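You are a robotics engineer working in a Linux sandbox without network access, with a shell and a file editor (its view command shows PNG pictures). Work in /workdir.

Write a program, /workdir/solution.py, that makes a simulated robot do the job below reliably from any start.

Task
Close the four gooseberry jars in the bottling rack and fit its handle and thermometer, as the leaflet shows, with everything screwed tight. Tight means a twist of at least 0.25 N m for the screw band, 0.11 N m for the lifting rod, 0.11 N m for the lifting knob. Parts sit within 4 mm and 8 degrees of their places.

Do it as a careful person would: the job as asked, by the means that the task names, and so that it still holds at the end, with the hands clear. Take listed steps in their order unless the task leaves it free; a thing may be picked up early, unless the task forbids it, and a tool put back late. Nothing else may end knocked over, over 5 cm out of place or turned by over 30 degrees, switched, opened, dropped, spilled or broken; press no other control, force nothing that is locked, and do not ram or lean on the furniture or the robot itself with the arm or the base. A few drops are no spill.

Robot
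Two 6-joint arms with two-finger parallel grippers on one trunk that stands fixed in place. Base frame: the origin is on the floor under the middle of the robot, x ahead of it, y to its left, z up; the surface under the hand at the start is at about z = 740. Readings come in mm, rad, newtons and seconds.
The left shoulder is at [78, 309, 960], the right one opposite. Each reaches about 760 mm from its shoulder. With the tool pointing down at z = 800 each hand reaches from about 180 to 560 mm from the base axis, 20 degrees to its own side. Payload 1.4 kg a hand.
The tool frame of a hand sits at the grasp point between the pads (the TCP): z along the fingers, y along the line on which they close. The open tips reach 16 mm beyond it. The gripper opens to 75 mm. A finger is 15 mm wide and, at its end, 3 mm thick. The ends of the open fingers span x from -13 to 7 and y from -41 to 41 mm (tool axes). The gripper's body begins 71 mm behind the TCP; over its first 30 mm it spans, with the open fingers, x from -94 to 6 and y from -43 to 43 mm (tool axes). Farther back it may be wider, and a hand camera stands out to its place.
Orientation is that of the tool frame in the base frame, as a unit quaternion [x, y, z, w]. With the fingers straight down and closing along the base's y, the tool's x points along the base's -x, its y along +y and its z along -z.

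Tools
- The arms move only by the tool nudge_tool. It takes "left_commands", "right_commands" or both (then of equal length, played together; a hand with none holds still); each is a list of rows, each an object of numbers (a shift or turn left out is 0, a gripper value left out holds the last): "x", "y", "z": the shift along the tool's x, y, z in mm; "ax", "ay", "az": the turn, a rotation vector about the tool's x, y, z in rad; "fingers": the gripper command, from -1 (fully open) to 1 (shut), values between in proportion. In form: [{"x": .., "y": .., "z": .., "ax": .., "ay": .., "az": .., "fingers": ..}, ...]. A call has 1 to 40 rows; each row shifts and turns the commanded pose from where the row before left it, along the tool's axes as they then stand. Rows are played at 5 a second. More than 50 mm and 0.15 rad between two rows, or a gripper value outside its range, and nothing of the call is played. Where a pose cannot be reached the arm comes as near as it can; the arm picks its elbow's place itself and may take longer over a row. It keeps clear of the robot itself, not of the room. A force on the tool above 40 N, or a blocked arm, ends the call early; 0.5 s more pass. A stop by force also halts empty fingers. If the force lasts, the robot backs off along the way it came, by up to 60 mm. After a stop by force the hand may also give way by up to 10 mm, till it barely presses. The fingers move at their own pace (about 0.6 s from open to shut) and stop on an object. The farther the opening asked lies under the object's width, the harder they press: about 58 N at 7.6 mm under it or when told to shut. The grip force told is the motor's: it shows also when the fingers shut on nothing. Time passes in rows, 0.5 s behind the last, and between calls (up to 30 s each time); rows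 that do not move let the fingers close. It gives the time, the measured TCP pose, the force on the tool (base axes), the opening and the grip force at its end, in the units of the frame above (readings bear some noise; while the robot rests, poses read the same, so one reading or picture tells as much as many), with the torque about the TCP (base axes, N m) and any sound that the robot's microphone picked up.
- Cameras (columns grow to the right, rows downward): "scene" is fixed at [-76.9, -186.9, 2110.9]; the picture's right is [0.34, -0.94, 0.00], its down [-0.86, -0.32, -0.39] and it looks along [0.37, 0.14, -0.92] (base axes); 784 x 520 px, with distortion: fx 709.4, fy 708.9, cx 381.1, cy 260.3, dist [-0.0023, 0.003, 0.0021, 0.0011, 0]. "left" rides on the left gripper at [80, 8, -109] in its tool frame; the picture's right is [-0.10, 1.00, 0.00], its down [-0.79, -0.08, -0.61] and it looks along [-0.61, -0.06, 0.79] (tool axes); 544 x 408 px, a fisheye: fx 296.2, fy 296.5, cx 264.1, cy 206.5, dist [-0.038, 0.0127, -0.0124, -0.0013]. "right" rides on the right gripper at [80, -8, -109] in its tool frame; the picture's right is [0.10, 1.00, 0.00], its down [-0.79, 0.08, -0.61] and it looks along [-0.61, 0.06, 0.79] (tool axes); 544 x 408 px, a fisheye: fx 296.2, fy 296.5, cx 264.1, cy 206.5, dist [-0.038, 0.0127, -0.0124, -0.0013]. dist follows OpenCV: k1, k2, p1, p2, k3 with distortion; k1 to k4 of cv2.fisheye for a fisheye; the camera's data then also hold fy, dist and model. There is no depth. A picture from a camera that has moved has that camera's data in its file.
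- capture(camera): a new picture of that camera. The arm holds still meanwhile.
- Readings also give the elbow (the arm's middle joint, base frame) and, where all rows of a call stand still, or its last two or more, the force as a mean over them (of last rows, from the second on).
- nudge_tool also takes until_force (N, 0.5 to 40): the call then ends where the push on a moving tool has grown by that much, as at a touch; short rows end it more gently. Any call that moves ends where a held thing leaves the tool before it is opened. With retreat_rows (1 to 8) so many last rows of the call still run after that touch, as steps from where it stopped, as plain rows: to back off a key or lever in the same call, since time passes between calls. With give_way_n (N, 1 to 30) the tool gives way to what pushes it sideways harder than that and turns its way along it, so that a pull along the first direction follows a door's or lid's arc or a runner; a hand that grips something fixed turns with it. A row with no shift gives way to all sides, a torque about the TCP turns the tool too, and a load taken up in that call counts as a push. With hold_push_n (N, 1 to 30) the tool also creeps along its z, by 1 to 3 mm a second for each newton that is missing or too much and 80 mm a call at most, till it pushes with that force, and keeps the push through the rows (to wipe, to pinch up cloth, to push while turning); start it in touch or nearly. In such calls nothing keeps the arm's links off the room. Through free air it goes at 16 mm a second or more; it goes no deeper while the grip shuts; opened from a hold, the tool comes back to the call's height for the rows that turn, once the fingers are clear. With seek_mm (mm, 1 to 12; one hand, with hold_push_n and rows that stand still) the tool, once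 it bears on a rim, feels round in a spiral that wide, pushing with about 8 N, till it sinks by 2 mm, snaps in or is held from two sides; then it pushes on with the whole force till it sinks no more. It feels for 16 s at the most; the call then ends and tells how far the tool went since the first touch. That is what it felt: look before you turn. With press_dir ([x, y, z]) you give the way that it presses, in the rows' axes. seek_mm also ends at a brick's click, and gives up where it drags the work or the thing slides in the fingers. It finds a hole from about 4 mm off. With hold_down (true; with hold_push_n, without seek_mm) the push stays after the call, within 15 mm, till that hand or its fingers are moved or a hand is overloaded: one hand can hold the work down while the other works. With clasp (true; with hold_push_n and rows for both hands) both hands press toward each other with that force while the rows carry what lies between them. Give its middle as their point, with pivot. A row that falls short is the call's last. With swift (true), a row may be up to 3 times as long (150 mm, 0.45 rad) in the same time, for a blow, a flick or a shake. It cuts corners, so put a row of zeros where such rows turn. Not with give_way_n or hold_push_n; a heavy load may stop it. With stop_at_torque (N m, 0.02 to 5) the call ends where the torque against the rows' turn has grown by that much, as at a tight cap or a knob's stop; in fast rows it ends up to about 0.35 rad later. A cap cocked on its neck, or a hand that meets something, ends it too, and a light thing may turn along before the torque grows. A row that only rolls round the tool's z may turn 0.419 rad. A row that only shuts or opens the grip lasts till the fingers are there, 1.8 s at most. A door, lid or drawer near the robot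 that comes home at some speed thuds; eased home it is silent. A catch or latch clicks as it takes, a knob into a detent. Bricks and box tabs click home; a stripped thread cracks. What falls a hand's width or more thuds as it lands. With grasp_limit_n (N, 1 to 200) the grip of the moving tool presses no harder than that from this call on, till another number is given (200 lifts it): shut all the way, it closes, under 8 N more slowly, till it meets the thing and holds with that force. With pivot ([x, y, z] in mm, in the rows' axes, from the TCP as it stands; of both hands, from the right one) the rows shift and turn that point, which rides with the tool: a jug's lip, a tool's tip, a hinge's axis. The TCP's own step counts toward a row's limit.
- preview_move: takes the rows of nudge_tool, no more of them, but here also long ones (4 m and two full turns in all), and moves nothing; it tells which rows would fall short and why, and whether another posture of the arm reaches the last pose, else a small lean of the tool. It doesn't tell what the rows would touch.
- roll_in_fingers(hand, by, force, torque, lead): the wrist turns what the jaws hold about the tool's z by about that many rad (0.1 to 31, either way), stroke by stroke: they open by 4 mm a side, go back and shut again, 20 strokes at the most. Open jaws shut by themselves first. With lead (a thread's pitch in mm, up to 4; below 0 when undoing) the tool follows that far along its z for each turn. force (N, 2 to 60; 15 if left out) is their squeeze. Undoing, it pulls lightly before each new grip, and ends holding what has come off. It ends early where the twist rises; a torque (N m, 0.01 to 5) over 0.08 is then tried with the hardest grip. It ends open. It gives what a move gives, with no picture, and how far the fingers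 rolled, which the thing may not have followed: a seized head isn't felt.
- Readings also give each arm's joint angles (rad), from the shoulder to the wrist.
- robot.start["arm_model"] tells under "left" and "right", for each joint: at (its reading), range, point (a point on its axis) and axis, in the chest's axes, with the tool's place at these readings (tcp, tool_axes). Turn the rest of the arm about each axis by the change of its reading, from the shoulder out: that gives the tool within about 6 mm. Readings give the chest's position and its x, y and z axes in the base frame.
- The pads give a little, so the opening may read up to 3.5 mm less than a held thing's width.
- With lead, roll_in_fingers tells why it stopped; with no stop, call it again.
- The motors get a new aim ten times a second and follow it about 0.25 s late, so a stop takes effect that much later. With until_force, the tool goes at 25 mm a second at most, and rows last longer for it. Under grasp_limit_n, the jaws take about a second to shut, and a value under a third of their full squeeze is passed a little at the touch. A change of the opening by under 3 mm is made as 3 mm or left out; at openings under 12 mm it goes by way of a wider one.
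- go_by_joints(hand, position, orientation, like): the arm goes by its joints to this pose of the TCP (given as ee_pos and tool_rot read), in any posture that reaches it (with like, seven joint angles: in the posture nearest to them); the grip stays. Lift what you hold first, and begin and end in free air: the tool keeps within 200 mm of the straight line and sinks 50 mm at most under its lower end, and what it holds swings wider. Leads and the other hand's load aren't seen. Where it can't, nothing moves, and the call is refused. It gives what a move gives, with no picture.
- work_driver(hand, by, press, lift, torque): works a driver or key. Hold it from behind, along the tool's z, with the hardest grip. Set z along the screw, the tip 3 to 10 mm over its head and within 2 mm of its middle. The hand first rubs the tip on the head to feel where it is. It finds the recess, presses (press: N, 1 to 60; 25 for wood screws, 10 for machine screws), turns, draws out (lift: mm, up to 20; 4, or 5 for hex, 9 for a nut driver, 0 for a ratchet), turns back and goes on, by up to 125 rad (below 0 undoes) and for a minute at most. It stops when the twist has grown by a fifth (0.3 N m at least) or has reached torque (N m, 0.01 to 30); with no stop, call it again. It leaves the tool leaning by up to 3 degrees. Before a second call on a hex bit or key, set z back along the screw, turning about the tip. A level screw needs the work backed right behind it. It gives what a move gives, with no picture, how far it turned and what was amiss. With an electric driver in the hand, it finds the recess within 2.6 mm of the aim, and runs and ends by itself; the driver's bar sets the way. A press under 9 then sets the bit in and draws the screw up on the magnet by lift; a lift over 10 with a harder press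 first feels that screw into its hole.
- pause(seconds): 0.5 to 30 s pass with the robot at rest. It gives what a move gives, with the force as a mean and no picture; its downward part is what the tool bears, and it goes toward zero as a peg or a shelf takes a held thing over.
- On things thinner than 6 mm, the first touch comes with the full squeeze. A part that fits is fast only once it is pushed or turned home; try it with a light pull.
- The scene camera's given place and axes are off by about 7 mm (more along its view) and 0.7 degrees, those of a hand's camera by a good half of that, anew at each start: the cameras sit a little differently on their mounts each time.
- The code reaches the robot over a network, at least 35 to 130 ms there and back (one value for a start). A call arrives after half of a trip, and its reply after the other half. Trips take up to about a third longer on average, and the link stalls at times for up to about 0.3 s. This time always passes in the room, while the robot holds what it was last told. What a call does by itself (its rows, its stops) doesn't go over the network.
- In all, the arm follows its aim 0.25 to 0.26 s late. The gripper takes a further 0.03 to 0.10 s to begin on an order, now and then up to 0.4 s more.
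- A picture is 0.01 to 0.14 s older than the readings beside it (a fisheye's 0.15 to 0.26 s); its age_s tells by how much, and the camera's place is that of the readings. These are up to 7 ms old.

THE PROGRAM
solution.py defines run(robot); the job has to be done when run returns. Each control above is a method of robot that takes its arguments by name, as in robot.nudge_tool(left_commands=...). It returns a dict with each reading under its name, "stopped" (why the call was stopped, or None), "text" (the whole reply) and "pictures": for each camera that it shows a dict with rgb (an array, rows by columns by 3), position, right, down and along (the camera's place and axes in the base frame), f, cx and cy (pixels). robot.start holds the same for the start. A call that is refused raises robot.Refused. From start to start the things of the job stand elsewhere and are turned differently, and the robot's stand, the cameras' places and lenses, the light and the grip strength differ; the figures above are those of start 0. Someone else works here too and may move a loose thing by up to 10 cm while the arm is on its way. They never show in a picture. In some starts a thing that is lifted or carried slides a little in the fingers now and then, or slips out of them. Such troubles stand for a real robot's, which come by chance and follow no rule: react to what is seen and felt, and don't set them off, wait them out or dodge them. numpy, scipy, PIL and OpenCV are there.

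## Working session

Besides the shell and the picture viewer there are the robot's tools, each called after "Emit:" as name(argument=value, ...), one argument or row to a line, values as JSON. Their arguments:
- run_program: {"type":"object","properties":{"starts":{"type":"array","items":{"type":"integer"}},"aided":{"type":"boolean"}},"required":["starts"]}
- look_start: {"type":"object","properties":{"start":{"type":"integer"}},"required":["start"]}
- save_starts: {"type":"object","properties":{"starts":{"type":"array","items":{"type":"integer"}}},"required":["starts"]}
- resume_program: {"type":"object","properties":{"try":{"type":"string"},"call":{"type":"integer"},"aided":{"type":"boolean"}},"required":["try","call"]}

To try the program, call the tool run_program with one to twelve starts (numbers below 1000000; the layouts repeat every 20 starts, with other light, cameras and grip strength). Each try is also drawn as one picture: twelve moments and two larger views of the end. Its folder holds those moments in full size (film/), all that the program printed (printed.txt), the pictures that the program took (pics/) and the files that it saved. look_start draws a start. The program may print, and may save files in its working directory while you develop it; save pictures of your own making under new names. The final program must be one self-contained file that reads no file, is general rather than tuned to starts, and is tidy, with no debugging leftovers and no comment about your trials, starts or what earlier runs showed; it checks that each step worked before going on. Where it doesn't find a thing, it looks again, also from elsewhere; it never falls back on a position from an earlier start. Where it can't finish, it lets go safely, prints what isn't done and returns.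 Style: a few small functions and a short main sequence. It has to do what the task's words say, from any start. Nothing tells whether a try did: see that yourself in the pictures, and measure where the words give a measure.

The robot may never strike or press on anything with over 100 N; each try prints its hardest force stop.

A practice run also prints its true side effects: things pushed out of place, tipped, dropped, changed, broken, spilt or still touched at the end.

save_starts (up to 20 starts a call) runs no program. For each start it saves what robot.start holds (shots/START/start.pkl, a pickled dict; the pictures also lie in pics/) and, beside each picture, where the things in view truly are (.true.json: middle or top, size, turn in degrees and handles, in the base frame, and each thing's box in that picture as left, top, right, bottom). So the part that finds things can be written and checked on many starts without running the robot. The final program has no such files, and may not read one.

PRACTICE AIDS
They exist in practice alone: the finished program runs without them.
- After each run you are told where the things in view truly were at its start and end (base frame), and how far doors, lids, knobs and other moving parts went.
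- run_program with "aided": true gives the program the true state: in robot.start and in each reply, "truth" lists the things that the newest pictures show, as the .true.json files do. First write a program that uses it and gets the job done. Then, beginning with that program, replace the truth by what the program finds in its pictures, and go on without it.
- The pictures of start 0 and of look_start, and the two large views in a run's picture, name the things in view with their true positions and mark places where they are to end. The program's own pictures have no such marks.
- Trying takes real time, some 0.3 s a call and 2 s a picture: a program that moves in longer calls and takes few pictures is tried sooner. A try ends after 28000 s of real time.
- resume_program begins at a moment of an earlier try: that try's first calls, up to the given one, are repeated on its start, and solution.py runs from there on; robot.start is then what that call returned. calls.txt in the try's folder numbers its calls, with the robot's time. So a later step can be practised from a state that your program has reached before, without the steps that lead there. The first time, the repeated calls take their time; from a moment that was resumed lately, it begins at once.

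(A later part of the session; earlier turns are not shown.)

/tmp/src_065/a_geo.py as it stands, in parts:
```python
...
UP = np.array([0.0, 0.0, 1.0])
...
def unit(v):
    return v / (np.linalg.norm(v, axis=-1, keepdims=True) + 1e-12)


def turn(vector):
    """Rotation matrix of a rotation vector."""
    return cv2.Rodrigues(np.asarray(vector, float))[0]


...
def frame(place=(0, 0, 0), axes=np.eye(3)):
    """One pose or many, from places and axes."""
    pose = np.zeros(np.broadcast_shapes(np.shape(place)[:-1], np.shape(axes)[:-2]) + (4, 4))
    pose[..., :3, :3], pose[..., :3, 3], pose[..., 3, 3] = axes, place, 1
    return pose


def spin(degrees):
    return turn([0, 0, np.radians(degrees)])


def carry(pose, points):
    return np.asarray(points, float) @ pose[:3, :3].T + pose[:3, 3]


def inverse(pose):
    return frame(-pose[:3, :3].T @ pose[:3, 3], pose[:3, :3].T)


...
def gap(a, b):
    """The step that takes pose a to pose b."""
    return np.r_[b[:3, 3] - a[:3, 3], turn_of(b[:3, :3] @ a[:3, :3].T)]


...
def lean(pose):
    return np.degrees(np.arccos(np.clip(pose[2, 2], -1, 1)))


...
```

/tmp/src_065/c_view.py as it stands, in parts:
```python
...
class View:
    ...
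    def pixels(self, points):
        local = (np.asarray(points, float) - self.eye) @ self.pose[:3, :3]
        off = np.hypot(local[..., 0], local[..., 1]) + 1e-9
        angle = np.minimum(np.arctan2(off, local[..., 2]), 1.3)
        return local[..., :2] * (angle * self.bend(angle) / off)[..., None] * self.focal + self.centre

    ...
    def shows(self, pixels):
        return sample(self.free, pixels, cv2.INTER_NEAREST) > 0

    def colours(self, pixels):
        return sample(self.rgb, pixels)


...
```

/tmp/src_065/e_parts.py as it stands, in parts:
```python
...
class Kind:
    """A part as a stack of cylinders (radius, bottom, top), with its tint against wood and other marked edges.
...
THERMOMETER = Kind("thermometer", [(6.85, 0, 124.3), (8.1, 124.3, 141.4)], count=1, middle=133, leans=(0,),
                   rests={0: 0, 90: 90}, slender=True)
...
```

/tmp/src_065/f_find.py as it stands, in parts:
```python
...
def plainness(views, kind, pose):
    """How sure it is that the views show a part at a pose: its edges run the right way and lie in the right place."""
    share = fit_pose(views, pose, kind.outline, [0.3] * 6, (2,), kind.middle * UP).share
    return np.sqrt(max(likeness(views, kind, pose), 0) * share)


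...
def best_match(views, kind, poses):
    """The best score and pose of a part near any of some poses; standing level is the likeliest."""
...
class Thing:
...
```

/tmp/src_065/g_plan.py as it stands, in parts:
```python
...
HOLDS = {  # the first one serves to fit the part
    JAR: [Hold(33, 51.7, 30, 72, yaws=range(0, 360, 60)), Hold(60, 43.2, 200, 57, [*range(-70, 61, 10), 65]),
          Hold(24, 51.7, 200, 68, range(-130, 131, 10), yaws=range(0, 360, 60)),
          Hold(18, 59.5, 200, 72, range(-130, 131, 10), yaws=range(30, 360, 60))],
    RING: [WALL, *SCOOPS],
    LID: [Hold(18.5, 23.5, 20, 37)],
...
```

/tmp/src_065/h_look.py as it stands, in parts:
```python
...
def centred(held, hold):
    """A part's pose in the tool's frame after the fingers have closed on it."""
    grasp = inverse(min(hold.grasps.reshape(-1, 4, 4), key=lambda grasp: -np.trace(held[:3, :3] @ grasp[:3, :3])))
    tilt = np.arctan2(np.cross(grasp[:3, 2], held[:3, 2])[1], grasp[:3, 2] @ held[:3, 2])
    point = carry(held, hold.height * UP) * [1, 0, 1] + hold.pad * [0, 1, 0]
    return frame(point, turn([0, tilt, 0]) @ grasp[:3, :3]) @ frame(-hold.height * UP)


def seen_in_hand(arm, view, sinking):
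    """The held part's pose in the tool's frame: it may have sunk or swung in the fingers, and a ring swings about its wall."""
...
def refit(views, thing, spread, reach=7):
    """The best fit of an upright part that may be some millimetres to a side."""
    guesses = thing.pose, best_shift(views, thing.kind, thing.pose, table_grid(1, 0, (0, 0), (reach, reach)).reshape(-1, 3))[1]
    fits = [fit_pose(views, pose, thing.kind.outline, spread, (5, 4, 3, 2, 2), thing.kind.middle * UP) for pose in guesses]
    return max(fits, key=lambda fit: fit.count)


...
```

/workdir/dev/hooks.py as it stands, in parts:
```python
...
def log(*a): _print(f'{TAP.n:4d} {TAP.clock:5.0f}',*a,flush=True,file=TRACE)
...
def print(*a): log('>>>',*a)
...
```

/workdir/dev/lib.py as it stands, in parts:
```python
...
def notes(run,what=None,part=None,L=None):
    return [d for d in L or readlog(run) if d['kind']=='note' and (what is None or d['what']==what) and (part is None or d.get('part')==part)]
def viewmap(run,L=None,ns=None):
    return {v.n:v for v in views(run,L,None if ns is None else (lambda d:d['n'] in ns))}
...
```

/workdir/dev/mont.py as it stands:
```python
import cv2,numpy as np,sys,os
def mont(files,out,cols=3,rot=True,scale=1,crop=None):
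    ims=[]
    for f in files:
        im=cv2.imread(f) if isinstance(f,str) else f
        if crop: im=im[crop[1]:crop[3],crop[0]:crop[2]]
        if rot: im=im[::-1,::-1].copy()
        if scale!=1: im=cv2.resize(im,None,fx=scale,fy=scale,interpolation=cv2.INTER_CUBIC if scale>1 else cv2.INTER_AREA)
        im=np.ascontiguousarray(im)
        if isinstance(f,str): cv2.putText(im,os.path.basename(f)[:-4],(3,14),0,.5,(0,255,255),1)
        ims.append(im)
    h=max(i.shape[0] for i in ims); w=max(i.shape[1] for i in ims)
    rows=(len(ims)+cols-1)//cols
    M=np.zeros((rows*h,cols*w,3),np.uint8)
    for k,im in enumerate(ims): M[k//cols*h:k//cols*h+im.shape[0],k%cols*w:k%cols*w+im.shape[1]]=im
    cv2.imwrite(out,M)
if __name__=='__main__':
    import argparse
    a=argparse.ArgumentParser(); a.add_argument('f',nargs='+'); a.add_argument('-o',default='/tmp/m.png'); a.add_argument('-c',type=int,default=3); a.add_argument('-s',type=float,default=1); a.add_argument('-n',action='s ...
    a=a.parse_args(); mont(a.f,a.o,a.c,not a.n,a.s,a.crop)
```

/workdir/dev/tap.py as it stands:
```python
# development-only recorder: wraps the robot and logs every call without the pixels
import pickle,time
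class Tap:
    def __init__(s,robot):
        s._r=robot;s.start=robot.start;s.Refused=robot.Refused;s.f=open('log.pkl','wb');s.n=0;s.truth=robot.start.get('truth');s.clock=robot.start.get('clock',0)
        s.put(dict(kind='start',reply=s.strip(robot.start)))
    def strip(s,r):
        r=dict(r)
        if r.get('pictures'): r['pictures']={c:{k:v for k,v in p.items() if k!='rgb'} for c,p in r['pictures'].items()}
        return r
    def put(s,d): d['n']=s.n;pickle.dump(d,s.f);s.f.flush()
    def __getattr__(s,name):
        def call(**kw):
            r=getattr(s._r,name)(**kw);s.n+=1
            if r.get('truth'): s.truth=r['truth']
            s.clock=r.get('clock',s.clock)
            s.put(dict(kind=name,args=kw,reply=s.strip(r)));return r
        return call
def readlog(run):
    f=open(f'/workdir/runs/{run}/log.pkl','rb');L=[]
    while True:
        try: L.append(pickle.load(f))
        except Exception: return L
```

View /tmp/m.png

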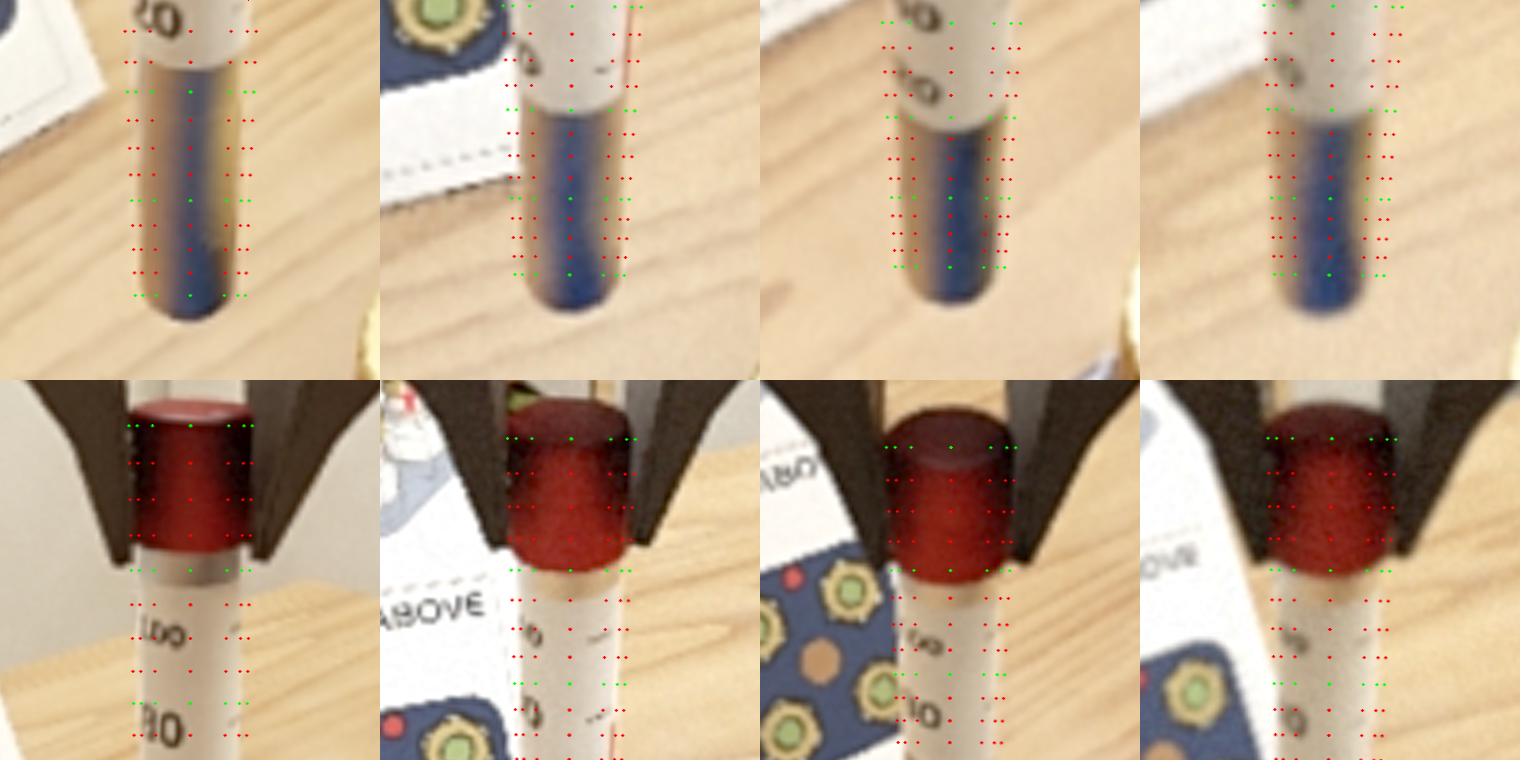

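```bash
cd /workdir && cat src/f_find.py
```

```text
# ---------------------------------------------------------------- finding the parts

def doubled(directions):
    x, y = np.moveaxis(directions, -1, 0)
    return np.stack([x * x - y * y, 2 * x * y], -1)


def grain(colours, sharpness=0):
    """The direction of the edges in a picture as a doubled angle, up to 1 in size."""
    slopes = np.stack([cv2.Sobel(np.log(colours + 20), -1, 1 - k, k) / 8 for k in (0, 1)], 3)
    angles = doubled(slopes).sum(2)
    size = np.linalg.norm(angles, axis=2) + 1e-9
    return angles * ((size / maximum_filter(size, 3)) ** sharpness / (size + 0.0015))[..., None]


def hues(view, pixels):
    """How much redder and how much bluer than the view's wood some pixels are."""
    wood = view.pixels(table_grid(20, TABLE, view.eye * [0, 1, 0] + [480, 0, 0], (150, 200)))
    ratios = [np.log(view.colours(p) + 12) @ np.float32([[1, 0], [-1, -1], [0, 1]]) for p in (pixels, wood[view.shows(wood)])]
    return np.moveaxis(ratios[0] - np.median(ratios[1], 0), -1, 0) if len(ratios[1]) else np.zeros((2, *pixels.shape[:-1]))


def roundness(view, pixels):
    return grain(view.colours(pixels))


def greenness(view, pixels):
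    red, blue = hues(view, pixels)
    return (np.clip((-red - 0.45 * blue - 0.08) / 0.15, 0, 1) * (red > -0.24))[..., None]


def redness(view, pixels):
    return np.clip(hues(view, pixels)[0] - 0.4, 0, 0.5)[..., None]


def red_lines(view, pixels):
    red = np.float32(hues(view, pixels)[0])
    return np.clip(red - np.maximum(cv2.blur(red, (15, 15)), 0) - 0.1, 0, 0.25)[..., None] * 4


def greyness(view, pixels):
    return np.clip(hues(view, pixels)[1], 0, 0.3)[..., None]


def steepness(view, pixels):
    colours = cv2.GaussianBlur(np.log(view.colours(pixels) + 20), (0, 0), 2.2)
    return np.sqrt(sum(cv2.Sobel(colours, -1, 1 - k, k) ** 2 for k in (0, 1)).sum(2, keepdims=True))


def mosaic(views, cue, height):
    """A grid over the table at a height, and what the views together show of a cue there."""
    grid = table_grid(2, TABLE + height, (500, 0), (300, 680))
    total, weight = 0, 0.3
    for view in views:
        pixels = view.pixels(grid)
        trust = cv2.erode(np.float32(view.shows(pixels)), None, iterations=5 if cue is steepness else 1)
        trust = trust * (300 / np.linalg.norm(grid - view.eye, axis=2)) ** 3
        total, weight = total + trust[..., None] * cue(view, pixels), weight + trust
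    return grid, total / weight[..., None]


def places(views, cue, height, inner, outer):
    """Places at a height where the views agree on a cue between two radii, the plainest first."""
    grid, shown = mosaic(views, cue, height)
    around = table_grid(2, 0, (0, 0), (outer, outer))[..., 1::-1]
    radius = np.linalg.norm(around, axis=2, keepdims=True)
    kernel = (radius >= inner) * (radius <= outer) / (radius + 4)
    kernel = kernel / kernel.sum() * (doubled(unit(around)) if cue is roundness else 1)
    score = sum(cv2.filter2D(shown[..., k], -1, kernel[..., k]) for k in range(shown.shape[2]))
    peaks = (score == maximum_filter(score, outer + 1)) & (score > 0.01)
    return sorted(zip(score[peaks], grid[peaks]), key=lambda peak: -peak[0])[:60]


def bars(views):
    """Places and directions of grey bars on the table, such as a lying rod makes, the plainest first."""
    (grid, edges), grey = mosaic(views, roundness, 16), mosaic(views, greyness, 16)[1][..., 0]
    around, ways, scores = table_grid(2, 0, (0, 0), (50, 50)), compass(36)[:18], []
    for way, aside in zip(ways, np.cross(UP, ways)):
        strips = [(np.abs(around @ way) < 50) * (np.abs(around @ aside - offset) < 6) for offset in (0, -19, 19)]
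        shown = grey + edges @ doubled(aside[1::-1]) / 10
        middle, *flanks = (cv2.filter2D(shown, -1, strip / strip.sum()) for strip in strips)
        scores.append(middle - np.maximum(*flanks))
    score = np.max(scores, 0) * (np.abs(grid[..., 1]) < 620)
    peaks = (score == maximum_filter(score, 31)) & (score > 0.04)
    order = np.argsort(-score[peaks])[:5]
    return zip(score[peaks][order], grid[peaks][order], ways[np.argmax(scores, 0)[peaks][order]])


def find_leaflet(views):
    """The leaflet, by the edge at which its white sheet stands on the table."""
    grid, white = mosaic(views, greyness, 0)
    around, trials = table_grid(2, 0, (0, 0), (110, 230)), []
    for yaw in range(-24, 25, 2):
        behind, along, _ = np.moveaxis(around @ spin(yaw), -1, 0)
        kernel = np.sign(behind) * (np.abs(behind) < 16) * (np.abs(along) < 210)
        score = cv2.filter2D(white[..., 0], -1, kernel / np.abs(kernel).sum()) * (grid[..., 0] > 500)
        trials.append((score.max(), frame(grid.reshape(-1, 3)[score.argmax()], spin(yaw))))
    return Leaflet(LEAFLET, best_of(trials)[1])


def plain_spots(views):
    """Places in front of the robot round which no edge of a board or of anything else shows."""
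    grid, shown = mosaic(views, steepness, 5)
    edges = cv2.dilate(np.float32(shown), cv2.getStructuringElement(cv2.MORPH_ELLIPSE, (35, 35)))[::10, ::10]
    spots = grid[::10, ::10]
    near = (np.abs(spots[..., 0] - 420) < 150) & (np.abs(spots[..., 1]) < 480)
    return spots[near & (edges < np.percentile(edges[near], 25))]


def tint_at(views, place):
    """How much redder and bluer a place is than what lies around it."""
    rings = [place + np.vstack([r * compass(24) for r in radii]) for radii in ((7, 13, 17, 19), (36, 46, 56))]
    return np.mean([hues(v, v.pixels(rings[0])).mean(1) - np.median(hues(v, v.pixels(rings[1])), 1) for v in views], 0)


def nearest_views(views, place, count):
    around = place + 25 * compass(6)
    showing = [view for view in views if view.shows(view.pixels(around)).sum() > 4]
    return sorted(showing, key=lambda view: np.linalg.norm(view.eye - place))[:count]


def crowding(points, normals):
    """How many edge points lie along with each one; edges that fall together in a picture count once."""
    apart = points[:, None] - points
    return np.exp(-(apart * normals).sum(2) ** 2 / 4 - (apart ** 2).sum(2) / 25).sum(1)


def rim_of(pixels, count=40):
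    """Evenly spaced pixels round the hull of some others."""
    corners = cv2.convexHull(np.float32(pixels))[:, 0]
    corners = np.vstack([corners, corners[:1]])
    lengths = np.r_[0, np.cumsum(np.linalg.norm(np.diff(corners, axis=0), axis=1))]
    return np.stack([np.interp(np.arange(count) / count * lengths[-1], lengths, side) for side in corners.T], 1)


CONTENTS = [np.vstack([(radius + grown) * compass(12) + (z + grown * end) * UP for radius, z, end in ((22, 4, -1), (22, 48, 1), (13, 61, 1))])
            for grown in (-4, 4)]


def green_contrast(view, pose, moves):
    """How much greener a view is just inside the outline of a jar's contents than just outside, for some moves in pixels."""
    inside, outside = (sample(view.green, rim_of(view.pixels(carry(pose, points))) + moves[:, :, None]).mean(2) for points in CONTENTS)
    return inside - 0.7 * outside


def slide(views, kind, pose, shifts=np.zeros((1, 3)), every=1):
    """How well the views show a part at a pose, for each of some shifts; a view may be 2 mm out."""
    total = np.zeros(len(shifts))
    for view in views:
        edges = kind.outline(carry(inverse(pose), view.eye))[::every]
        middle = carry(pose, edges.points.mean(0))
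        pitch = max(view.focal[0] / np.linalg.norm(middle - view.eye), 0.8)
        moves = (view.pixels(middle + shifts) - view.pixels(middle)) / pitch
        half = np.ceil(np.abs(moves).max(0)) + 2
        grid = pitch * table_grid(1, 0, (0, 0), half)[..., :2]
        pixels, normals = edges.drawn(view, pose)
        weights = np.minimum(2.8 / crowding(pixels / pitch, normals), every) / kind.size
        scores = np.tensordot(sample(view.grain, pixels + grid[:, :, None]), doubled(normals) * weights[:, None])
        scores -= 0.12 * view.shows(pixels) @ weights
        if kind is JAR:
            scores += 0.25 * green_contrast(view, pose, grid)
        total = total + sample(np.float32(maximum_filter(scores, 3)), (moves + half)[:, ::-1])
    return total / max(len(views), 1)


def likeness(views, kind, pose):
    return slide(views, kind, pose)[0]


def plainness(views, kind, pose):
    """How sure it is that the views show a part at a pose: its edges run the right way and lie in the right place."""
    share = fit_pose(views, pose, kind.outline, [0.3] * 6, (2,), kind.middle * UP).share
    return np.sqrt(max(likeness(views, kind, pose), 0) * share)


def attitudes(lean, lying=40):
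    """Ways to stand or lie with this lean."""
    count = 1 if lean % 180 == 0 else lying if 45 < lean < 135 else 10
    return [spin(360 * i / count) @ turn([np.radians(lean), 0, 0]) for i in range(count)]


def resting(kind, axes, place, level):
    """The part's pose with its blob over a place and its lowest point on a level."""
    pose = frame(place - axes @ (kind.middle * UP), axes)
    return shifted(pose, (level - carry(pose, kind.hull)[:, 2].min()) * UP)


SHIFTS = block(np.arange(-14, 15, 2), np.arange(-14, 15, 2), np.arange(-12, 17, 2))
SMALL_SHIFTS = block(*[range(-4, 5, 2)] * 3)
STANDING = [2, 2, 0.5, 0.01, 0.01, 0.01]


def levelled(views, kind, poses):
    """Where a part nearly stands on the table, a board or a puck: its poses, fitted anew as standing there."""
    standing = {}
    for pose, level in itertools.product(poses, (TABLE, BOARD, PUCK_TOP)[:3 if kind is RING else 2]):
        if abs(level - pose[2, 3]) < 9 and lean(pose) < 35:
            standing.setdefault(level, resting(kind, spin(heading(pose)), carry(pose, kind.middle * UP), level))
    return [fit_pose(views, pose, kind.outline, STANDING, (5, 4, 3, 2, 2)).pose for pose in standing.values()]


def best_shift(views, kind, pose, shifts):
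    """The best score and pose of a part among some shifts of a pose."""
    scores = slide(views, kind, pose, shifts, 2)
    return scores.max(), shifted(pose, shifts[scores.argmax()])


def best_of(trials):
    return max(trials, key=lambda trial: trial[0])


def tipped(views, kind, pose):
    """A part's pose, tipped about its middle step by step while the views show it better."""
    best, middle = best_shift(views, kind, pose, SMALL_SHIFTS), frame(kind.length / 2 * UP)
    for step in np.array([11, 11, 11, 5, 5]) * min(1, 70 / kind.length):
        tips = [best[1] @ middle @ frame(axes=turn(np.radians(step) * axis)) @ inverse(middle) for axis in compass(4)]
        best = best_of([best] + [best_shift(views, kind, tip, SMALL_SHIFTS) for tip in tips])
    return best[1]


def fitted(views, kind, pose):
    """A part's pose, fitted from a rough one."""
    if kind.slender and lean(pose) < 35:
        pose, tilt = shifted(frame(carry(pose, kind.middle * UP)), -kind.middle * UP), 0.01
    else:
        pose, tilt = tipped(views, kind, pose), 8
    return fit_pose(views, pose, kind.outline, [4, 4, 4, tilt, tilt, tilt], (5, 4, 3, 2), kind.middle * UP).pose


def best_match(views, kind, poses):
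    """The best score and pose of a part near any of some poses; standing level is the likeliest."""
    ranked = [pose for _, pose in sorted((best_shift(views, kind, pose, SHIFTS) for pose in poses), key=lambda trial: -trial[0])]
    leans = [round(lean(pose)) for pose in ranked]
    best = [pose for index, pose in enumerate(ranked) if index < 3 or leans[index] not in leans[:index]]
    poses = [fitted(views, kind, pose) for pose in best]
    trials = [(plainness(views, kind, pose), pose) for pose in poses + levelled(views, kind, sorted(best + poses, key=lean))]
    return max(trials, key=lambda trial: trial[0] * (1.22 if lean(trial[1]) < 0.1 else 1))


def starts(kind, place, level=TABLE + 8):
    """The ways in which a part may rest at a place."""
    return [resting(kind, axes, place, level) for lean in kind.leans for axes in attitudes(lean)]


class Thing:
    def __init__(self, kind, pose):
        self.kind, self.pose, self.doubts, self.troubles, self.misfit = kind, pose, 0, 0, False

    @property
    def place(self):
        return carry(self.pose, self.kind.middle * UP)

    @property
    def top(self):
        return carry(self.pose, self.kind.hull)[:, 2].max()

    def covers(self, points):
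        """How far points are outside the part (below 0: inside)."""
        local = carry(inverse(self.pose), points)[..., None, :]
        radius, bottom, top = self.kind.bulk.T
        out, over = np.hypot(local[..., 0], local[..., 1]) - radius, np.abs(local[..., 2] - (bottom + top) / 2) - (top - bottom) / 2
        return (np.hypot(np.maximum(out, 0), np.maximum(over, 0)) + np.minimum(np.maximum(out, over), 0)).min(-1)

    def crowds(self, kind, place):
        """Whether it leaves no room for a part of a kind to stand at a place."""
        own = self.kind is STANDS.get(kind, [None])[0]
        return not own and np.hypot(*(place - self.place)[:2]) < self.kind.radius + min(kind.radius - 4, 12)


class Leaflet(Thing):
    """A sheet that leans back from the table, with its stand behind it."""

    def covers(self, points):
        behind, along, up = np.moveaxis(carry(inverse(self.pose), points), -1, 0)
        return np.max([0.47 * up - 0.88 * behind, np.abs(along) - 210, up - 265], 0)

    def crowds(self, kind, place):
        return self.covers(place) < 8


LOW = (roundness, 24, 8, 28)
SEARCHES = {  # where to look, how many places to try, and the limits of the tint there
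    RING: ((red_lines, 18, 8, 26), 7, (0.03, -0.2), (1, 1)),
    LID: (LOW, 6, (-1, -0.12), (-0.07, 1)),
    BAND: (LOW, 7, (-0.1, -1), (1, 0.08)),
    JAR: ((greenness, 35, 0, 24), 6, (-1, -1), (0.15, 0.03)),
    THERMOMETER: ((redness, 143, 0, 10), 2, (-9, -9), (9, 9)),
    ROD: ((roundness, 118, 3, 12), 6, (-9, -9), (9, 9)),
    KNOB: (LOW, 10, (-0.08, -0.4), (0.3, 0.12))}


STANDS = {RING: (PUCK, PUCK_TOP), THERMOMETER: (HOLDER, BOARD)}


def in_rack(rack, place):
    return np.abs(carry(inverse(rack), place)[:2]).max() < 88


def find_fallen(views, kind):
    """Scores and guesses for a slender part that has fallen over."""
    for strength, place, way in bars(views):
        poses = [frame(place + shift * axis, turn(np.cross(UP, axis) * np.pi / 2)) for axis in (way, -way) for shift in (-85, -60, -35)]
        score, pose = best_match(nearest_views(views, place, 4), kind, poses)
        yield score + strength, Thing(kind, pose)


def find_in_rack(views, kind, rack, taken):
    """Scores and guesses for a part that has fallen on a jar or between the jars."""
    for place in carry(rack, block([-47, 0, 47], [-47, 0, 47], [0])):
        tops = [other.top - 6 for other in taken if np.hypot(*(other.place - place)[:2]) < 9 and other.kind is not STUD]
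        for level in [max(tops)] if tops else [TABLE + 15, TABLE + 43]:
            near = nearest_views(views, [*place[:2], level] + 10 * UP, 5)
            score, pose = best_match(near, kind, starts(kind, [*place[:2], level] + 0 * UP, level))
            thing = Thing(kind, pose)
            if score > 0.2 and all(np.linalg.norm(thing.place - other.place) > 25 for other in taken if other.kind is kind):
                yield score, thing


def find_things(views, rack, wanted, taken, ruled_out):
    """The wanted number of each kind, as far as the views show them away from places taken and from false finds.

    Parts of a kind that has gone missing are also looked for where they may have fallen."""
    maps, things = functools.cache(lambda cue: places(views, *cue)), []

    def untried(kind, place):
        return all(np.linalg.norm((place - other.place) * [1, 1, 0.25]) > 12 for other in ruled_out if other.kind is kind) and not any(
            other.crowds(kind, place) for other in taken if other.kind is LEAFLET)

    def vacant(kind, place):
        return untried(kind, place) and not in_rack(rack, place) and not any(other.crowds(kind, place) for other in things + taken)

    def lacking(kind):
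        return sum(thing.kind is kind for thing in things) < wanted[kind]

    def accept(thing, test):
        if lacking(thing.kind) and test(thing.kind, thing.place):
            things.append(thing)

    for kind, (cue, tries, low, high) in SEARCHES.items():
        trials = []
        for strength, place in maps(cue) if wanted[kind] else []:
            near = nearest_views(views, place, 8) if vacant(kind, place) else []
            if near and np.all((low < tint_at(near, place)) & (tint_at(near, place) < high)):
                score, pose = best_match(near[:5], kind, starts(kind, place))
                trials.append((score + strength / 2, Thing(kind, pose), vacant))
                if score > 0.36:
                    accept(*trials[-1][1:])
            if len(trials) == tries or not lacking(kind):
                break
        sure = sum(score > 0.37 for score, _, _ in trials) >= wanted[kind]
        if lacking(kind) and any(other.kind is kind for other in ruled_out) and (kind.slender or not sure):
            fallen = find_fallen(views, kind) if kind.slender else find_in_rack(views, kind, rack, things + taken)
            trials += [(*trial, untried) for trial in fallen]
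        for score, thing, test in sorted(trials, key=lambda trial: -trial[0]):
            if score > 0.1:
                accept(thing, test)
        taken = taken + [Thing(HOLDER, thing.pose) for thing in things if thing.kind is kind is THERMOMETER]
    return things
```

```bash
cd /workdir && cat > /tmp/a.py <<'E'
from lib import *
import types
NEW=Kind("thermometer", [(6.8, 47.5, 124.3), (8.1, 124.3, 141.4)], bulk=[(6.85, 0, 124.3), (8.1, 124.3, 141.4)], count=1, middle=133, leans=(0,),rests={0: 0, 90: 90}, slender=True)
hold=HOLDS[THERMOMETER][0]
for run in sorted(os.path.basename(r) for r in glob.glob('/workdir/runs/06[45]_*')):
    L=readlog(run);N=notes(run,'load','thermometer',L)
    if len(N)<2: continue
    R=[r for r in notes(run,'refine','thermometer',L) if r['n']<N[0]['n']][-1]
    I=notes(run,'inspect','thermometer',L)[0];S=notes(run,'seated','thermometer',L)
    V=viewmap(run,L,[n['views'][0] for n in N[:2]]+I['views']+[n['views'][0] for n in S[:1]])
    v0,v1=V[N[0]['views'][0]],V[N[1]['views'][0]]
    held=centred(inverse(v0.tool)@R['pose'],hold);out=[]
    for K in (THERMOMETER,NEW):
      o=[]
      for v in (v0,v1):
        for off,uns in ((0,False),(0,True),(4,True),(-4,True)):
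            pad=frame(carry(held,hold.height*UP));h=pad@frame(axes=turn([0,np.radians(off),0]))@inverse(pad)@held
            arm=types.SimpleNamespace(load=Thing(K,v.tool@held),hold=hold,held=h,pose=v.tool,unsure=uns,chain=types.SimpleNamespace(true_mount=lambda:v.mount))
            r=seen_in_hand(arm,v,12 if v is v1 else 0);o.append(np.degrees(gap(held,r)[4]))
      iv=[V[n] for n in I['views']]
      out.append(' '.join(f'{x:4.1f}' for x in o)+f' i{best_match(iv,K,[I["pose"]])[0]:.2f}'+(f' s{plainness([V[S[0]["views"][0]]],K,refit([V[S[0]["views"][0]]],Thing(K,S[0]["pose"]),[1.5,1.5,.7,1,1,1]).pose):.2f}' if S else ''))
    print(run[-2:],f'p{180-lean(v0.tool):.0f}',' | '.join(out))
E
dev/py /tmp/a.py
```

```text
64 p15  0.3  0.3  4.3 -6.3 -0.9 -1.1 -1.1 -1.1 i0.28 s0.37 | -0.5 -0.5 -0.5 -0.5 -0.8 -0.8  6.0 -0.8 i0.35 s0.50
65 p50 -0.0  2.1  4.0  2.1 -0.1 -5.9  3.9 -5.9 i0.37 s0.44 | -0.2  4.2  4.2 -1.7 -0.3 -2.1  2.4 -2.1 i0.47 s0.48
66 p25  0.0  4.4  4.4  4.4 -0.3 -0.3 -0.3 -0.3 i0.33 s0.39 | -0.3 -0.3  6.3 -0.3 -0.3 -0.3  4.0 -0.3 i0.43 s0.47
67 p35  0.1  3.7  3.7 -3.9  0.3  2.2  2.2  2.2 i0.35 s0.42 | -0.2 -0.2  3.9 -3.8 -0.3 -2.0  3.9 -2.0 i0.43 s0.51
69 p25  0.1  4.6  4.6  4.6 -0.8  1.9  3.9 -1.0 i0.35 s0.00 | -0.3  6.0  6.0 -1.1 -0.7  5.7  5.7  4.3 i0.45 s0.00
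70 p35  0.1  4.0  4.0  4.0 -0.7 -1.0 -1.0 -1.0 i0.32 s0.51 | -0.2  4.0  4.0  4.0 -0.8 -1.4 -1.4 -1.4 i0.39 s0.55
71 p50  0.2  2.2  2.2  2.2 -0.1 -2.1 -2.1 -7.6 i0.36 s0.45 | -0.6  2.3  4.0 -2.0  0.1  0.1  2.1 -2.6 i0.43 s0.48
75 p35  0.3  2.1  2.1  2.1 -0.9 -1.1 -1.1 -1.1 i0.35 s0.52 |  0.0  0.0  4.1  0.0 -0.6  2.2  2.2 -1.2 i0.42 s0.57
76 p59  0.1 -4.0  3.7 -11.9 -0.2 -4.1 -4.1 -4.1 i0.31 s0.38 |  0.2 -4.1 -4.1 -4.1 -0.3 -5.9 -3.7 -5.9 i0.37 s0.40
78 p35  0.2  0.2  4.1  0.2 -1.0 -1.0 -1.0 -1.0 i0.33 s0.46 | -0.8  4.3  4.3  4.3  0.3 -1.5 -1.5 -1.5 i0.40 s0.50
81 p40  0.1  2.1  2.1  2.1 -0.6 -0.6 -0.6 -0.6 i0.35 s0.07 | -0.4 -0.4 -0.4 -0.4  0.6  0.6  0.6  0.6 i0.43 s0.16
82 p60  0.0  0.0  4.0 -5.8 -0.1 -0.1 -0.1 -5.7 i0.40 s0.40 |  0.4  1.6  1.6 -3.8  0.0  0.0  0.0  0.0 i0.46 s0.44
83 p50  0.1 -1.9 -1.9 -1.9 -0.1 -3.8 -3.8 -3.8 i0.36 s0.47 |  0.1 -2.3 -2.3 -2.3  0.1 -2.5  1.7 -2.5 i0.44 s0.52
86 p25  0.2  4.9  4.9 -7.9  0.0  1.4  1.4  1.4 i0.35 s0.43 |  0.1  0.1 10.2  0.1 -0.0  1.9  3.7  1.9 i0.48 s0.45
87 p35 -0.0  4.4  4.4 -3.9 -0.1 -0.1 -0.1 -0.1 i0.37 s0.40 |  0.1  5.9  5.9 -3.8 -0.0 -0.0  4.1 -0.0 i0.44 s0.44
90 p35  0.0  8.1  8.1 -4.1 -0.3 -0.3 -0.3 -0.3 i0.33 s0.00 | -0.2  8.1  8.1 -3.5 -0.2 -0.2  3.9 -2.5 i0.39 s0.00
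92 p40 -0.1  2.7  2.7  2.7 -0.5 -0.5 -0.5 -0.5 i0.35 s0.47 | -0.5 -0.5 -0.5 -0.5 -0.5 -1.2 -1.2 -1.2 i0.43 s0.51
94 p60  0.0 -6.2  8.0 -6.2  0.0  0.0  0.0  0.0 i0.31 s0.30 | -0.3 -0.3 -0.3 -4.0  0.0  0.0  0.0 -3.9 i0.37 s0.33
97 p20  0.5  4.9  4.9  4.9 -0.3 -0.3 -0.3 -0.3 i0.30 s0.41 | -0.0  4.4  4.4  4.4 -0.1 -0.1 -0.1 -0.1 i0.38 s0.52
99 p25 -0.1  3.9  3.9  3.9 -0.1 -0.1 -0.1 -0.1 i0.36 s0.39 |  0.2  6.2  6.2  3.8  0.2  0.2  0.2  0.2 i0.43 s0.47
```

```bash
cd /workdir && for r in runs/04[9]_* runs/05[0-9]_* runs/06[0-4]_*; do [ -f $r/trace.txt ] && awk -v r=${r#runs/} '/== thermometer/{f=1} /== rod/{f=0} f&&/press 3[0-9]/{n++} f&&/ load w/&&!s{s=$0; sub(/.*\]\[/,"",s); sub(/\].*/,"",s)} f&&/seated/{t=t" "$4} END{if(n)printf "%s n=%d swing[%s] seated%s\n",r,n,s,t}' $r/trace.txt; done | cut -c1-90; cat dev/surv.py; grep -n "!" runs/065_start99/trace.txt | head; sed -n '/ 26[0-9] /,/ 29[0-9] /p' runs/065_start99/trace.txt | head -24 | cut -c1-190
```

```text
049_start12 n=1 swing[ 0.2  0.4 -0.1] seated
049_start15 n=1 swing[ 0.   0.1 -0. ] seated
049_start2 n=2 swing[-0.1 -0.1  0.2] seated
049_start3 n=2 swing[-0.2  0.   0.2] seated
049_start6 n=1 swing[-0.2 -0.4  0.1] seated
049_start7 n=1 swing[-0.2 -0.   0.1] seated
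049_start9 n=1 swing[ 0.4  0.2 -0.2] seated
059_start20 n=2 swing[-0.   0.2  0. ] seated 0.46
059_start22 n=4 swing[ 0.  -0.3 -0. ] seated 0.35
059_start26 n=2 swing[ 0.   0.2 -0. ] seated 0.40
059_start27 n=1 swing[-0.3 -0.4  0.2] seated 0.40
059_start30 n=1 swing[ 0.   0.1 -0. ] seated 0.47
059_start31 n=1 swing[-0.2 -0.2  0.2] seated 0.43
059_start34 n=1 swing[ 0.  -0.1 -0.1] seated 0.35
059_start35 n=1 swing[ 0.1  0.3 -0. ] seated 0.40
059_start36 n=5 swing[-0.  -0.1  0. ] seated 0.37
059_start53 n=2 swing[-0.   0.3  0. ] seated 0.48
060_start20 n=1 swing[-0.2  0.   0.2] seated 0.47
060_start21 n=1 swing[-0.1  0.5  0.1] seated 0.49
060_start22 n=4 swing[-0.   0.1  0. ] seated 0.39
060_start23 n=2 swing[-0.2 -0.   0.2] seated 0.40
060_start28 n=1 swing[ 0.   0.1 -0. ] seated 0.48
060_start32 n=1 swing[-0.2 -0.2  0.1] seated 0.43
060_start34 n=4 swing[-0.1 -0.1  0.2] seated 0.39
060_start37 n=1 swing[ 0.1  0.4 -0. ] seated 0.35
060_start39 n=1 swing[-0.1  0.1  0.1] seated 0.39
060_start53 n=1 swing[ 0.1  0.4 -0.1] seated 0.52
063_start20 n=1 swing[-0.1  2.   0.1] seated 0.35
063_start21 n=1 swing[ 0.2 -1.4 -0.2] seated 0.00
063_start23 n=4 swing[-0.1 -2.1  0.2] seated 0.36
063_start24 n=1 swing[-0.3  4.6  0.1] seated 0.00
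064_start64 n=2 swing[ 0.1 -2.  -0. ] seated 0.37
064_start65 n=4 swing[-0.1  2.   0.1] seated 0.45
064_start66 n=2 swing[ 0.1  4.7 -0.1] seated 0.36
064_start67 n=1 swing[-0.   3.7  0. ] seated 0.40
064_start69 n=1 swing[-0.1  5.3  0.1] seated 0.00
064_start70 n=4 swing[ 0.  4. -0.] seated 0.50
064_start71 n=7 swing[-0.1  2.2  0.1] seated 0.45
064_start75 n=1 swing[ 0.   2.1 -0. ] seated 0.52
064_start76 n=1 swing[-0.  -2.1  0. ] seated 0.38
064_start78 n=4 swing[ 0.1  2.8 -0. ] seated 0.44
from lib import *
def surveyed(run):
    """first survey's views with the final calibration"""
    L=readlog(run);st=notes(run,'state',L=L)[0];V=views(run,L,lambda d:d['n']<=st['n'] and d['tag']=='survey')
    for v in V:
        v.chain.errors=st['arms'][v.side]['errors'];v.chain.seat=st['arms'][v.side]['seat'];v.place()
    return V,st,L
def surveys(run,most=4):
    """(views, state before, truth by name) of the first and the later surveys"""
    V,st,L=surveyed(run);out=[(V,st)];S=notes(run,'state',L=L)
    ns=[d['n'] for d in L if d['kind']=='view' and d['tag']=='survey' and d['n']>st['n']][:16*most];VM=viewmap(run,L,set(ns))
    for i in range(0,len(ns)-15,16): out.append(([VM[n] for n in ns[i:i+16]],[s for s in S if s['n']<=ns[i]][-1]))
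    return out
def truths(V,name):
    T=[]
    for v in V:
        for t in v.truth or []:
            if name in t['name'] and all(np.linalg.norm(np.subtract(t['centre'],u['centre']))>6 for u in T): T.append(t)
    return T
def runs(*pre): return [os.path.basename(d) for a in pre for d in sorted(glob.glob(f'/workdir/runs/{a}_*'))]
def pmap(f,items):
    import multiprocessing as mp
    with mp.Pool(os.cpu_count()) as p: return p.map(f,items,1)
def scene_of(L,st):
    class R: start=L[0]['reply']
    s=Scene(R);s.rack=st['rack'];s.spots=st['spots'];s.flats=list(st.get('flats',[]));s.loose=[Thing(KD[k],p) for k,p in st['loose']];s.fixed=[(Leaflet if k=='leaflet' else Thing)(KD[k],p) for k,p in st['fixed']]
    for a in s.arms: e=st['arms'][a.side];a.chain.errors=e['errors'];a.chain.seat=e['seat']
    return s
92: 278   508    ! left stopped in row 1 (left hand): the force on the tool passed its limit at 40 N (the readings are from after the stop); the commanded pose is now the measured one [] [] [345.9 181.  760.7]
138: 386   693    ! left stopped in row 2 (left hand): the held thing left the tool; the commanded pose is now the measured one [] [] [472.3 269.6 796.8]
 125   263    press 12 from [-0.4 -1.6 22.5] to [-1.3  0.6 16.9] F [-0.4 -1.  -1.6] w 52.0
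 129   268    press 12 from [-0.1  0.7 28.8] to [ 2.2  2.4 21.6] F [-0.8 -0.1 -0.2] w 52.0
 133   273    press 12 from [ 0.3 -1.5 22.2] to [ 0.3  0.9 18.5] F [-0.1 -0.3 -0.7] w 52.0
 137   278    press 12 from [-1.2  0.4 24.5] to [ 3.   2.9 21.6] F [-0.5 -0.3  0.3] w 52.0
 141   283    press 12 from [ 2.   0.5 28.6] to [ 3.   2.4 21.8] F [ 0.5 -1.3 -0.7] w 52.0
 145   288    press 12 from [-0.6 -0.5 26.2] to [-0.2 -0.1 21.1] F [-1.2 -0.5  1.1] w 52.0
 149   292    press 12 from [-0.2  1.7 25. ] to [ 0.1  1.9 19.2] F [-1.   1.   0.8] w 52.0
 260   485    press -10 from [ 0.2  0.1 -5.7] to [ 0.2  0.2 -6. ] F [-1.5  0.1  3.9] w 5.8
 263   489   PUT DOWN ring [340.2 160.2 746. ] lean 0
 267   495 inspect ring l [340.6 162.6 741.6] lean 0.0 yaw -0 moved [ 0.4  2.4 -2.4] score 0.6 elbow 2.10 2.31 truth[343.0, 156.0, 742.0]740.0 y-147.0 t0
 267   495   leg l hold 0 cost 1.2 to [511.7  17.3 818. ]
 269   498   refine [-0.2  0.2  0.4][ 0. -0. -0.] score 0.32 share 0.74 truth[343.0, 156.0, 742.0]740.0 y-147.0 t0
 269   498   refine [-0.3  0.5 -0. ][-0. -0. -0.] score 0.38 share 0.80 truth[343.0, 156.0, 742.0]740.0 y-147.0 t0
 277   507   at l pitch 20 [ 1.2 -1.3  2.4][-0.2 -0.   0.3] F [-1. -1.  9.]
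 278   508    ! left stopped in row 1 (left hand): the force on the tool passed its limit at 40 N (the readings are from after the stop); the commanded pose is now the measured one [] [] [34
 279   508   load w 3.4 pad [  5.6 -19.   17.8] [0.4 0.3 0.2][ 0.7 -0.1 -0. ] share 0.09 truth[342.0, 156.0, 742.0]740.0 y-155.0 t0
 283   514   load w 3.4 pad [  5.5 -19.1  18.2] [-0.1 -0.1  0.4][ 0.1 -0.1 -0. ] share 0.18 truth[513.0, 16.0, 859.0]857.0 y-159.0 t1
 283   514   rack [-1.4  0.9 -0.3][ 0.  -0.   0.1] share 0.76 count 31
 283   514   aim [511.9  18.4 815.8] [ 0.2  1.1 -2.2] share 0.43
 287   519    press 0 from [-0.5  2.1  8.5] to [-0.3  1.2  0.7] F [-0.7  0.3  0. ] w 3.4
 290   523   stroke l pitch 25 n 17
```

```bash
cd /workdir && for r in runs/059_* runs/06[0-5]_*; do grep -H "passed its limit\|blocked" $r/trace.txt | cut -c6-75; done; grep -h ">>> Trying" runs/06[45]_*/trace.txt | cut -c30- | sed 's/\[.*//' | sort | uniq -c | sort -rn; ls runs/065_start99; cat runs/065_start99/printed.txt | tail -5; for s in 87 94; do tail -n 3 runs/065_start$s/trace.txt | cut -c1-150; done; grep -n -B12 -A6 "cannot reach" runs/065_start82/trace.txt | cut -c1-170
```

```text
060_start23/trace.txt: 909  1551    ! right stopped in row 5 (right ha
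060_start39/trace.txt: 282   534    ! left stopped in row 3 (left hand
065_start99/trace.txt: 278   508    ! left stopped in row 1 (left hand
     33 the thermometer is not where it was.
     26 the ring is not where it was.
     24 no thermometer is to be seen.
     16 the fingers did not get the ring.
     15 no hand can take the jar.
     10 the left hand has met something on its way down.
     10 no ring is to be seen.
     10 no hand can take the ring.
      9 the rack is not to be seen.
      6 the left hand was stopped on its way.
      6 the jar is not where it was.
      5 the ring has slipped.
      5 the right hand was stopped on its way.
      5 no jar is to be seen.
      3 the thermometer does not seem to sit right.
      3 the lid is not where it was.
      3 the lid does not go in.
      3 the fingers did not get the lid.
      3 the band does not seem to sit right.
      2 the right hand has met something on its way down.
      2 the knob is not where it was.
      2 the fingers did not get the knob.
      1 the thermometer has slipped.
      1 the ring is no longer under the hand.
      1 the ring does not seem to sit right.
      1 the ring does not go over the lip.
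      1 the left hand cannot reach 
      1 the knob is no longer under the hand.
      1 the jar is no longer under the hand.
      1 the jar has slipped.
      1 the jar does not seem to sit right.
calls.txt
film
film.png
log.pkl
pics
printed.txt
solution.py
trace.txt
1454  2487   strokes 112:-0.8/0.09 112:-0.9/0.10 112:-1.0/0.07 112:-0.7/0.06 112:-0.7/0.06 112:-0.3/0.08 112:-1.0/0.05 112:-1.1/0.05 112:-1.0/0.02 112
1454  2487 >>> All done.
1455  2491 end cpu 597
1279  2116   strokes 120:-0.4/0.07 120:-0.8/0.09 120:-0.7/0.04 120:-1.0/0.06 120:-0.5/0.05 120:-0.8/0.01 120:-0.0/0.02 120:-0.3/0.06 120:-1.2/0.04 120
1279  2116 >>> All done.
1280  2120 end cpu 234
234- 583  1039   leg l hold 0 cost 4.1 to [ 452.  -124.7  813. ]
235- 585  1049   refine [-0.1 -0.1 -0.3][-0.7 -0.5 -0. ] score 0.24 share 0.54 truth[514.0, 143.0, 761.0]750.0 y96.0 t0
236- 585  1049   refine [-0.5 -1.  -0.1][0. 0. 0.] score 0.24 share 0.81 truth[514.0, 143.0, 761.0]750.0 y96.0 t0
237- 592  1056   at l pitch 20 [0.5 0.3 0.7][-0.2 -0.  -0.1] F [-1.   0.4  1.3]
238- 594  1058   load w 23.6 pad [ 0.1  0.  11.4] [ 0.   0.  -0.1][-0.   0.2 -0. ] share 0.77 truth[512.0, 144.0, 761.0]750.0 y97.0 t0
239- 598  1066   load w 23.6 pad [-0.1  0.  11.4] [-0.1  0.   0. ][0.  0.2 0. ] share 0.57 truth[447.0, -120.0, 856.0]844.0 y112.0 t2
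240- 598  1066   rack [2.8 1.1 0.1][ 0. -0. -0.] share 0.22 count 15
241- 600  1072   load w 23.6 pad [ 0.1  0.  11.6] [0.2 0.  0.2][0. 0. 0.] share 0.50 truth[404.0, -152.0, 848.0]818.0 y31.0 t47
242- 602  1076   load w 23.6 pad [ 0.1 -0.  11.6] [ 0.  -0.1  0. ][0.  0.1 0. ] share 0.49 truth[502.0, 18.0, 878.0]847.0 y-37.0 t57
243- 602  1076   RACK found [0. 0. 0.][0. 0. 0.] [np.float64(0.73), np.float64(0.33), np.float64(0.19), np.float64(0.34)]
244- 604  1084   load w 23.6 pad [-0.1 -0.1 11.5] [-0.3 -0.1 -0.1][0.  0.1 0. ] share 0.58 truth[445.0, -119.0, 850.0]838.0 y112.0 t3
245- 604  1084   aim [ 457.8 -129.8  812.7] [ 5.8 -5.1 -0.3] share 0.96
246: 604  1084 >>> Trying again: the left hand cannot reach [ 459. -126.  867.].
247- 607  1092   load w 23.6 pad [-0.2 -0.  11.4] [-0.1  0.  -0.1][-0.   0.1 -0. ] share 0.79 truth[442.0, 218.0, 793.0]780.0 y76.0 t3
248- 610  1096    press -5 from [-0.6  1.1  7.3] to [-1.   1.3 -5.5] F [-1.3 -0.4  0.1] w 23.6
249- 611  1097    press -10 from [-1.   1.3 -5.5] to [ -2.5   1.7 -11.1] F [-0.7 -0.7  0.7] w 23.6
250- 612  1098    press -15 from [ -2.5   1.7 -11.1] to [ -1.2   1.9 -13.5] F [ 1.7 -0.6  0.9] w 23.6
251- 615  1102   PUT DOWN lid [438.8 221.9 748.5] lean 0
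252- 619  1108 inspect lid l [437.5 221.7 738.7] lean 0.0 yaw 0 moved [-1.3 -0.3  2.2] score 0.41 elbow 1.30 2.22 truth[440.0, 220.0, 751.0]740.0 y76.0 t0
```

```bash
cd /workdir && cat > /tmp/a.py <<'E'
from lib import *
import types
NEW=Kind("thermometer", [(6.8, 47.5, 124.3), (8.1, 124.3, 141.4)], bulk=[(6.85, 0, 124.3), (8.1, 124.3, 141.4)], count=1, middle=133, leans=(0,),rests={0: 0, 90: 90}, slender=True)
hold=HOLDS[THERMOMETER][0]
def scale_end(view,pose):
    front=unit(carry(inverse(pose),view.eye)*[1,1,0])
    arc=6.8*np.array([spin(a)@front for a in range(-40,41,10)])
    pix=view.pixels(carry(pose,arc+np.array([43,45,46,49,50,52])[:,None,None]*UP))
    below,above=np.log(view.colours(pix)+20).reshape(2,3,-1,3).mean(1)
    scale=np.median(np.log(view.colours(view.pixels(carry(pose,arc+np.arange(60,110,4)[:,None,None]*UP)))+20),0)
    return np.median(np.linalg.norm(below-scale,axis=1)-2*np.linalg.norm(above-scale,axis=1))*view.shows(pix).all()
for run in sorted(os.path.basename(r) for r in glob.glob('/workdir/runs/06[0345]_*')):
    L=readlog(run);N=notes(run,'load','thermometer',L)
    if len(N)<2: continue
    R=[r for r in notes(run,'refine','thermometer',L) if r['n']<N[0]['n']][-1]
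    V=viewmap(run,L,[n['views'][0] for n in N[:2]])
    v0,v1=V[N[0]['views'][0]],V[N[1]['views'][0]]
    held=centred(inverse(v0.tool)@R['pose'],hold);o=[]
    for v in (v0,v1):
        arm=types.SimpleNamespace(load=Thing(NEW,v.tool@held),hold=hold,held=held,pose=v.tool,unsure=False,chain=types.SimpleNamespace(true_mount=lambda:v.mount))
        h=seen_in_hand(arm,v,12 if v is v1 else 0);pad=frame(carry(h,hold.height*UP));sw=np.arange(-14,14.1,.5)
        sc=np.array([scale_end(v,v.tool@pad@frame(axes=turn([0,np.radians(s),0]))@inverse(pad)@h) for s in sw])
        b=sw[sc.argmax()];o.append(f'{b+np.degrees(gap(held,h)[4]):5.1f} ({sc.max():.2f} next {sc[np.abs(sw-b)>2.6].max():.2f})')
    print(run[:3],run[-2:],f'p{180-lean(v0.tool):.0f}',*o)
E
dev/py /tmp/a.py
```

```text
060 20 p44   0.4 (0.39 next 0.17)  -1.0 (1.03 next 0.32)
060 21 p40  -0.9 (0.37 next 0.01)  -1.5 (1.13 next 0.11)
060 22 p60  -9.8 (0.24 next 0.20)   0.9 (0.81 next 0.31)
060 23 p50 -12.8 (0.45 next 0.23)  -2.8 (0.85 next 0.50)
060 28 p40  -0.6 (0.37 next 0.29)  -1.3 (1.25 next 0.14)
060 32 p30  -0.4 (0.32 next 0.00)  -0.3 (1.04 next 0.11)
060 34 p60  -0.8 (0.45 next 0.28)  -1.5 (0.85 next 0.65)
060 37 p20  -0.8 (0.29 next 0.02)  -0.4 (0.89 next 0.00)
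060 39 p30  -0.3 (0.46 next -0.00)  -0.6 (1.21 next -0.00)
060 53 p40  -0.3 (0.35 next 0.06)  -1.6 (1.06 next 0.02)
063 20 p45  -1.4 (0.32 next 0.32)  14.0 (-1.13 next -1.26)
063 21 p40  -0.3 (0.35 next 0.08)   8.4 (-0.50 next -0.83)
063 23 p50 -13.2 (0.76 next 0.24)  -3.1 (-0.06 next -0.08)
063 24 p15  14.5 (0.51 next 0.37) -12.0 (0.03 next -0.34)
063 25 p50 -10.8 (0.30 next 0.26)  14.0 (0.00 next -0.02)
063 26 p25  -0.1 (0.46 next -0.00)  -9.1 (-0.14 next -0.27)
063 28 p40   0.1 (0.41 next 0.01)  -9.9 (-0.58 next -0.65)
064 64 p15  13.5 (0.40 next 0.39)  -0.8 (0.90 next 0.02)
064 65 p50 -12.2 (0.47 next 0.27)  -2.3 (0.82 next 0.06)
064 66 p25  -0.3 (0.49 next 0.00)  -0.3 (1.13 next -0.00)
064 67 p35   0.3 (0.49 next 0.06)  -7.3 (0.49 next 0.23)
064 69 p25  -0.8 (0.37 next 0.01)  -1.2 (0.92 next 0.09)
064 70 p35  -8.2 (0.48 next 0.37)  -0.8 (1.05 next 0.21)
064 71 p50 -10.6 (0.43 next 0.29)  -2.9 (0.92 next 0.42)
064 75 p35   0.5 (0.42 next 0.05)  -1.1 (1.03 next -0.00)
064 76 p59  -2.8 (0.54 next 0.32)  -5.3 (1.09 next 0.57)
064 78 p35  -1.3 (0.44 next 0.31)  -1.2 (1.05 next 0.05)
065 81 p40  -0.4 (0.39 next 0.13)  -1.4 (0.91 next 0.29)
065 82 p60 -12.6 (0.42 next 0.17) -13.5 (0.53 next 0.45)
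065 83 p50 -12.4 (0.48 next 0.24)  -1.4 (0.60 next 0.35)
065 86 p25   0.1 (0.51 next 0.01)  -0.0 (1.11 next -0.01)
065 87 p35   0.6 (0.36 next 0.06)  -0.0 (1.12 next 0.12)
065 90 p35  -0.2 (0.45 next -0.02)  -0.2 (0.87 next 0.04)
065 92 p40  -0.5 (0.33 next -0.01)  -0.5 (1.01 next 0.32)
065 94 p60   1.7 (0.40 next 0.21)  -3.0 (0.80 next 0.45)
065 97 p20  -0.0 (0.42 next 0.14)  -0.1 (1.23 next 0.28)
065 99 p25   0.7 (0.43 next 0.04)   0.2 (0.85 next 0.00)
```

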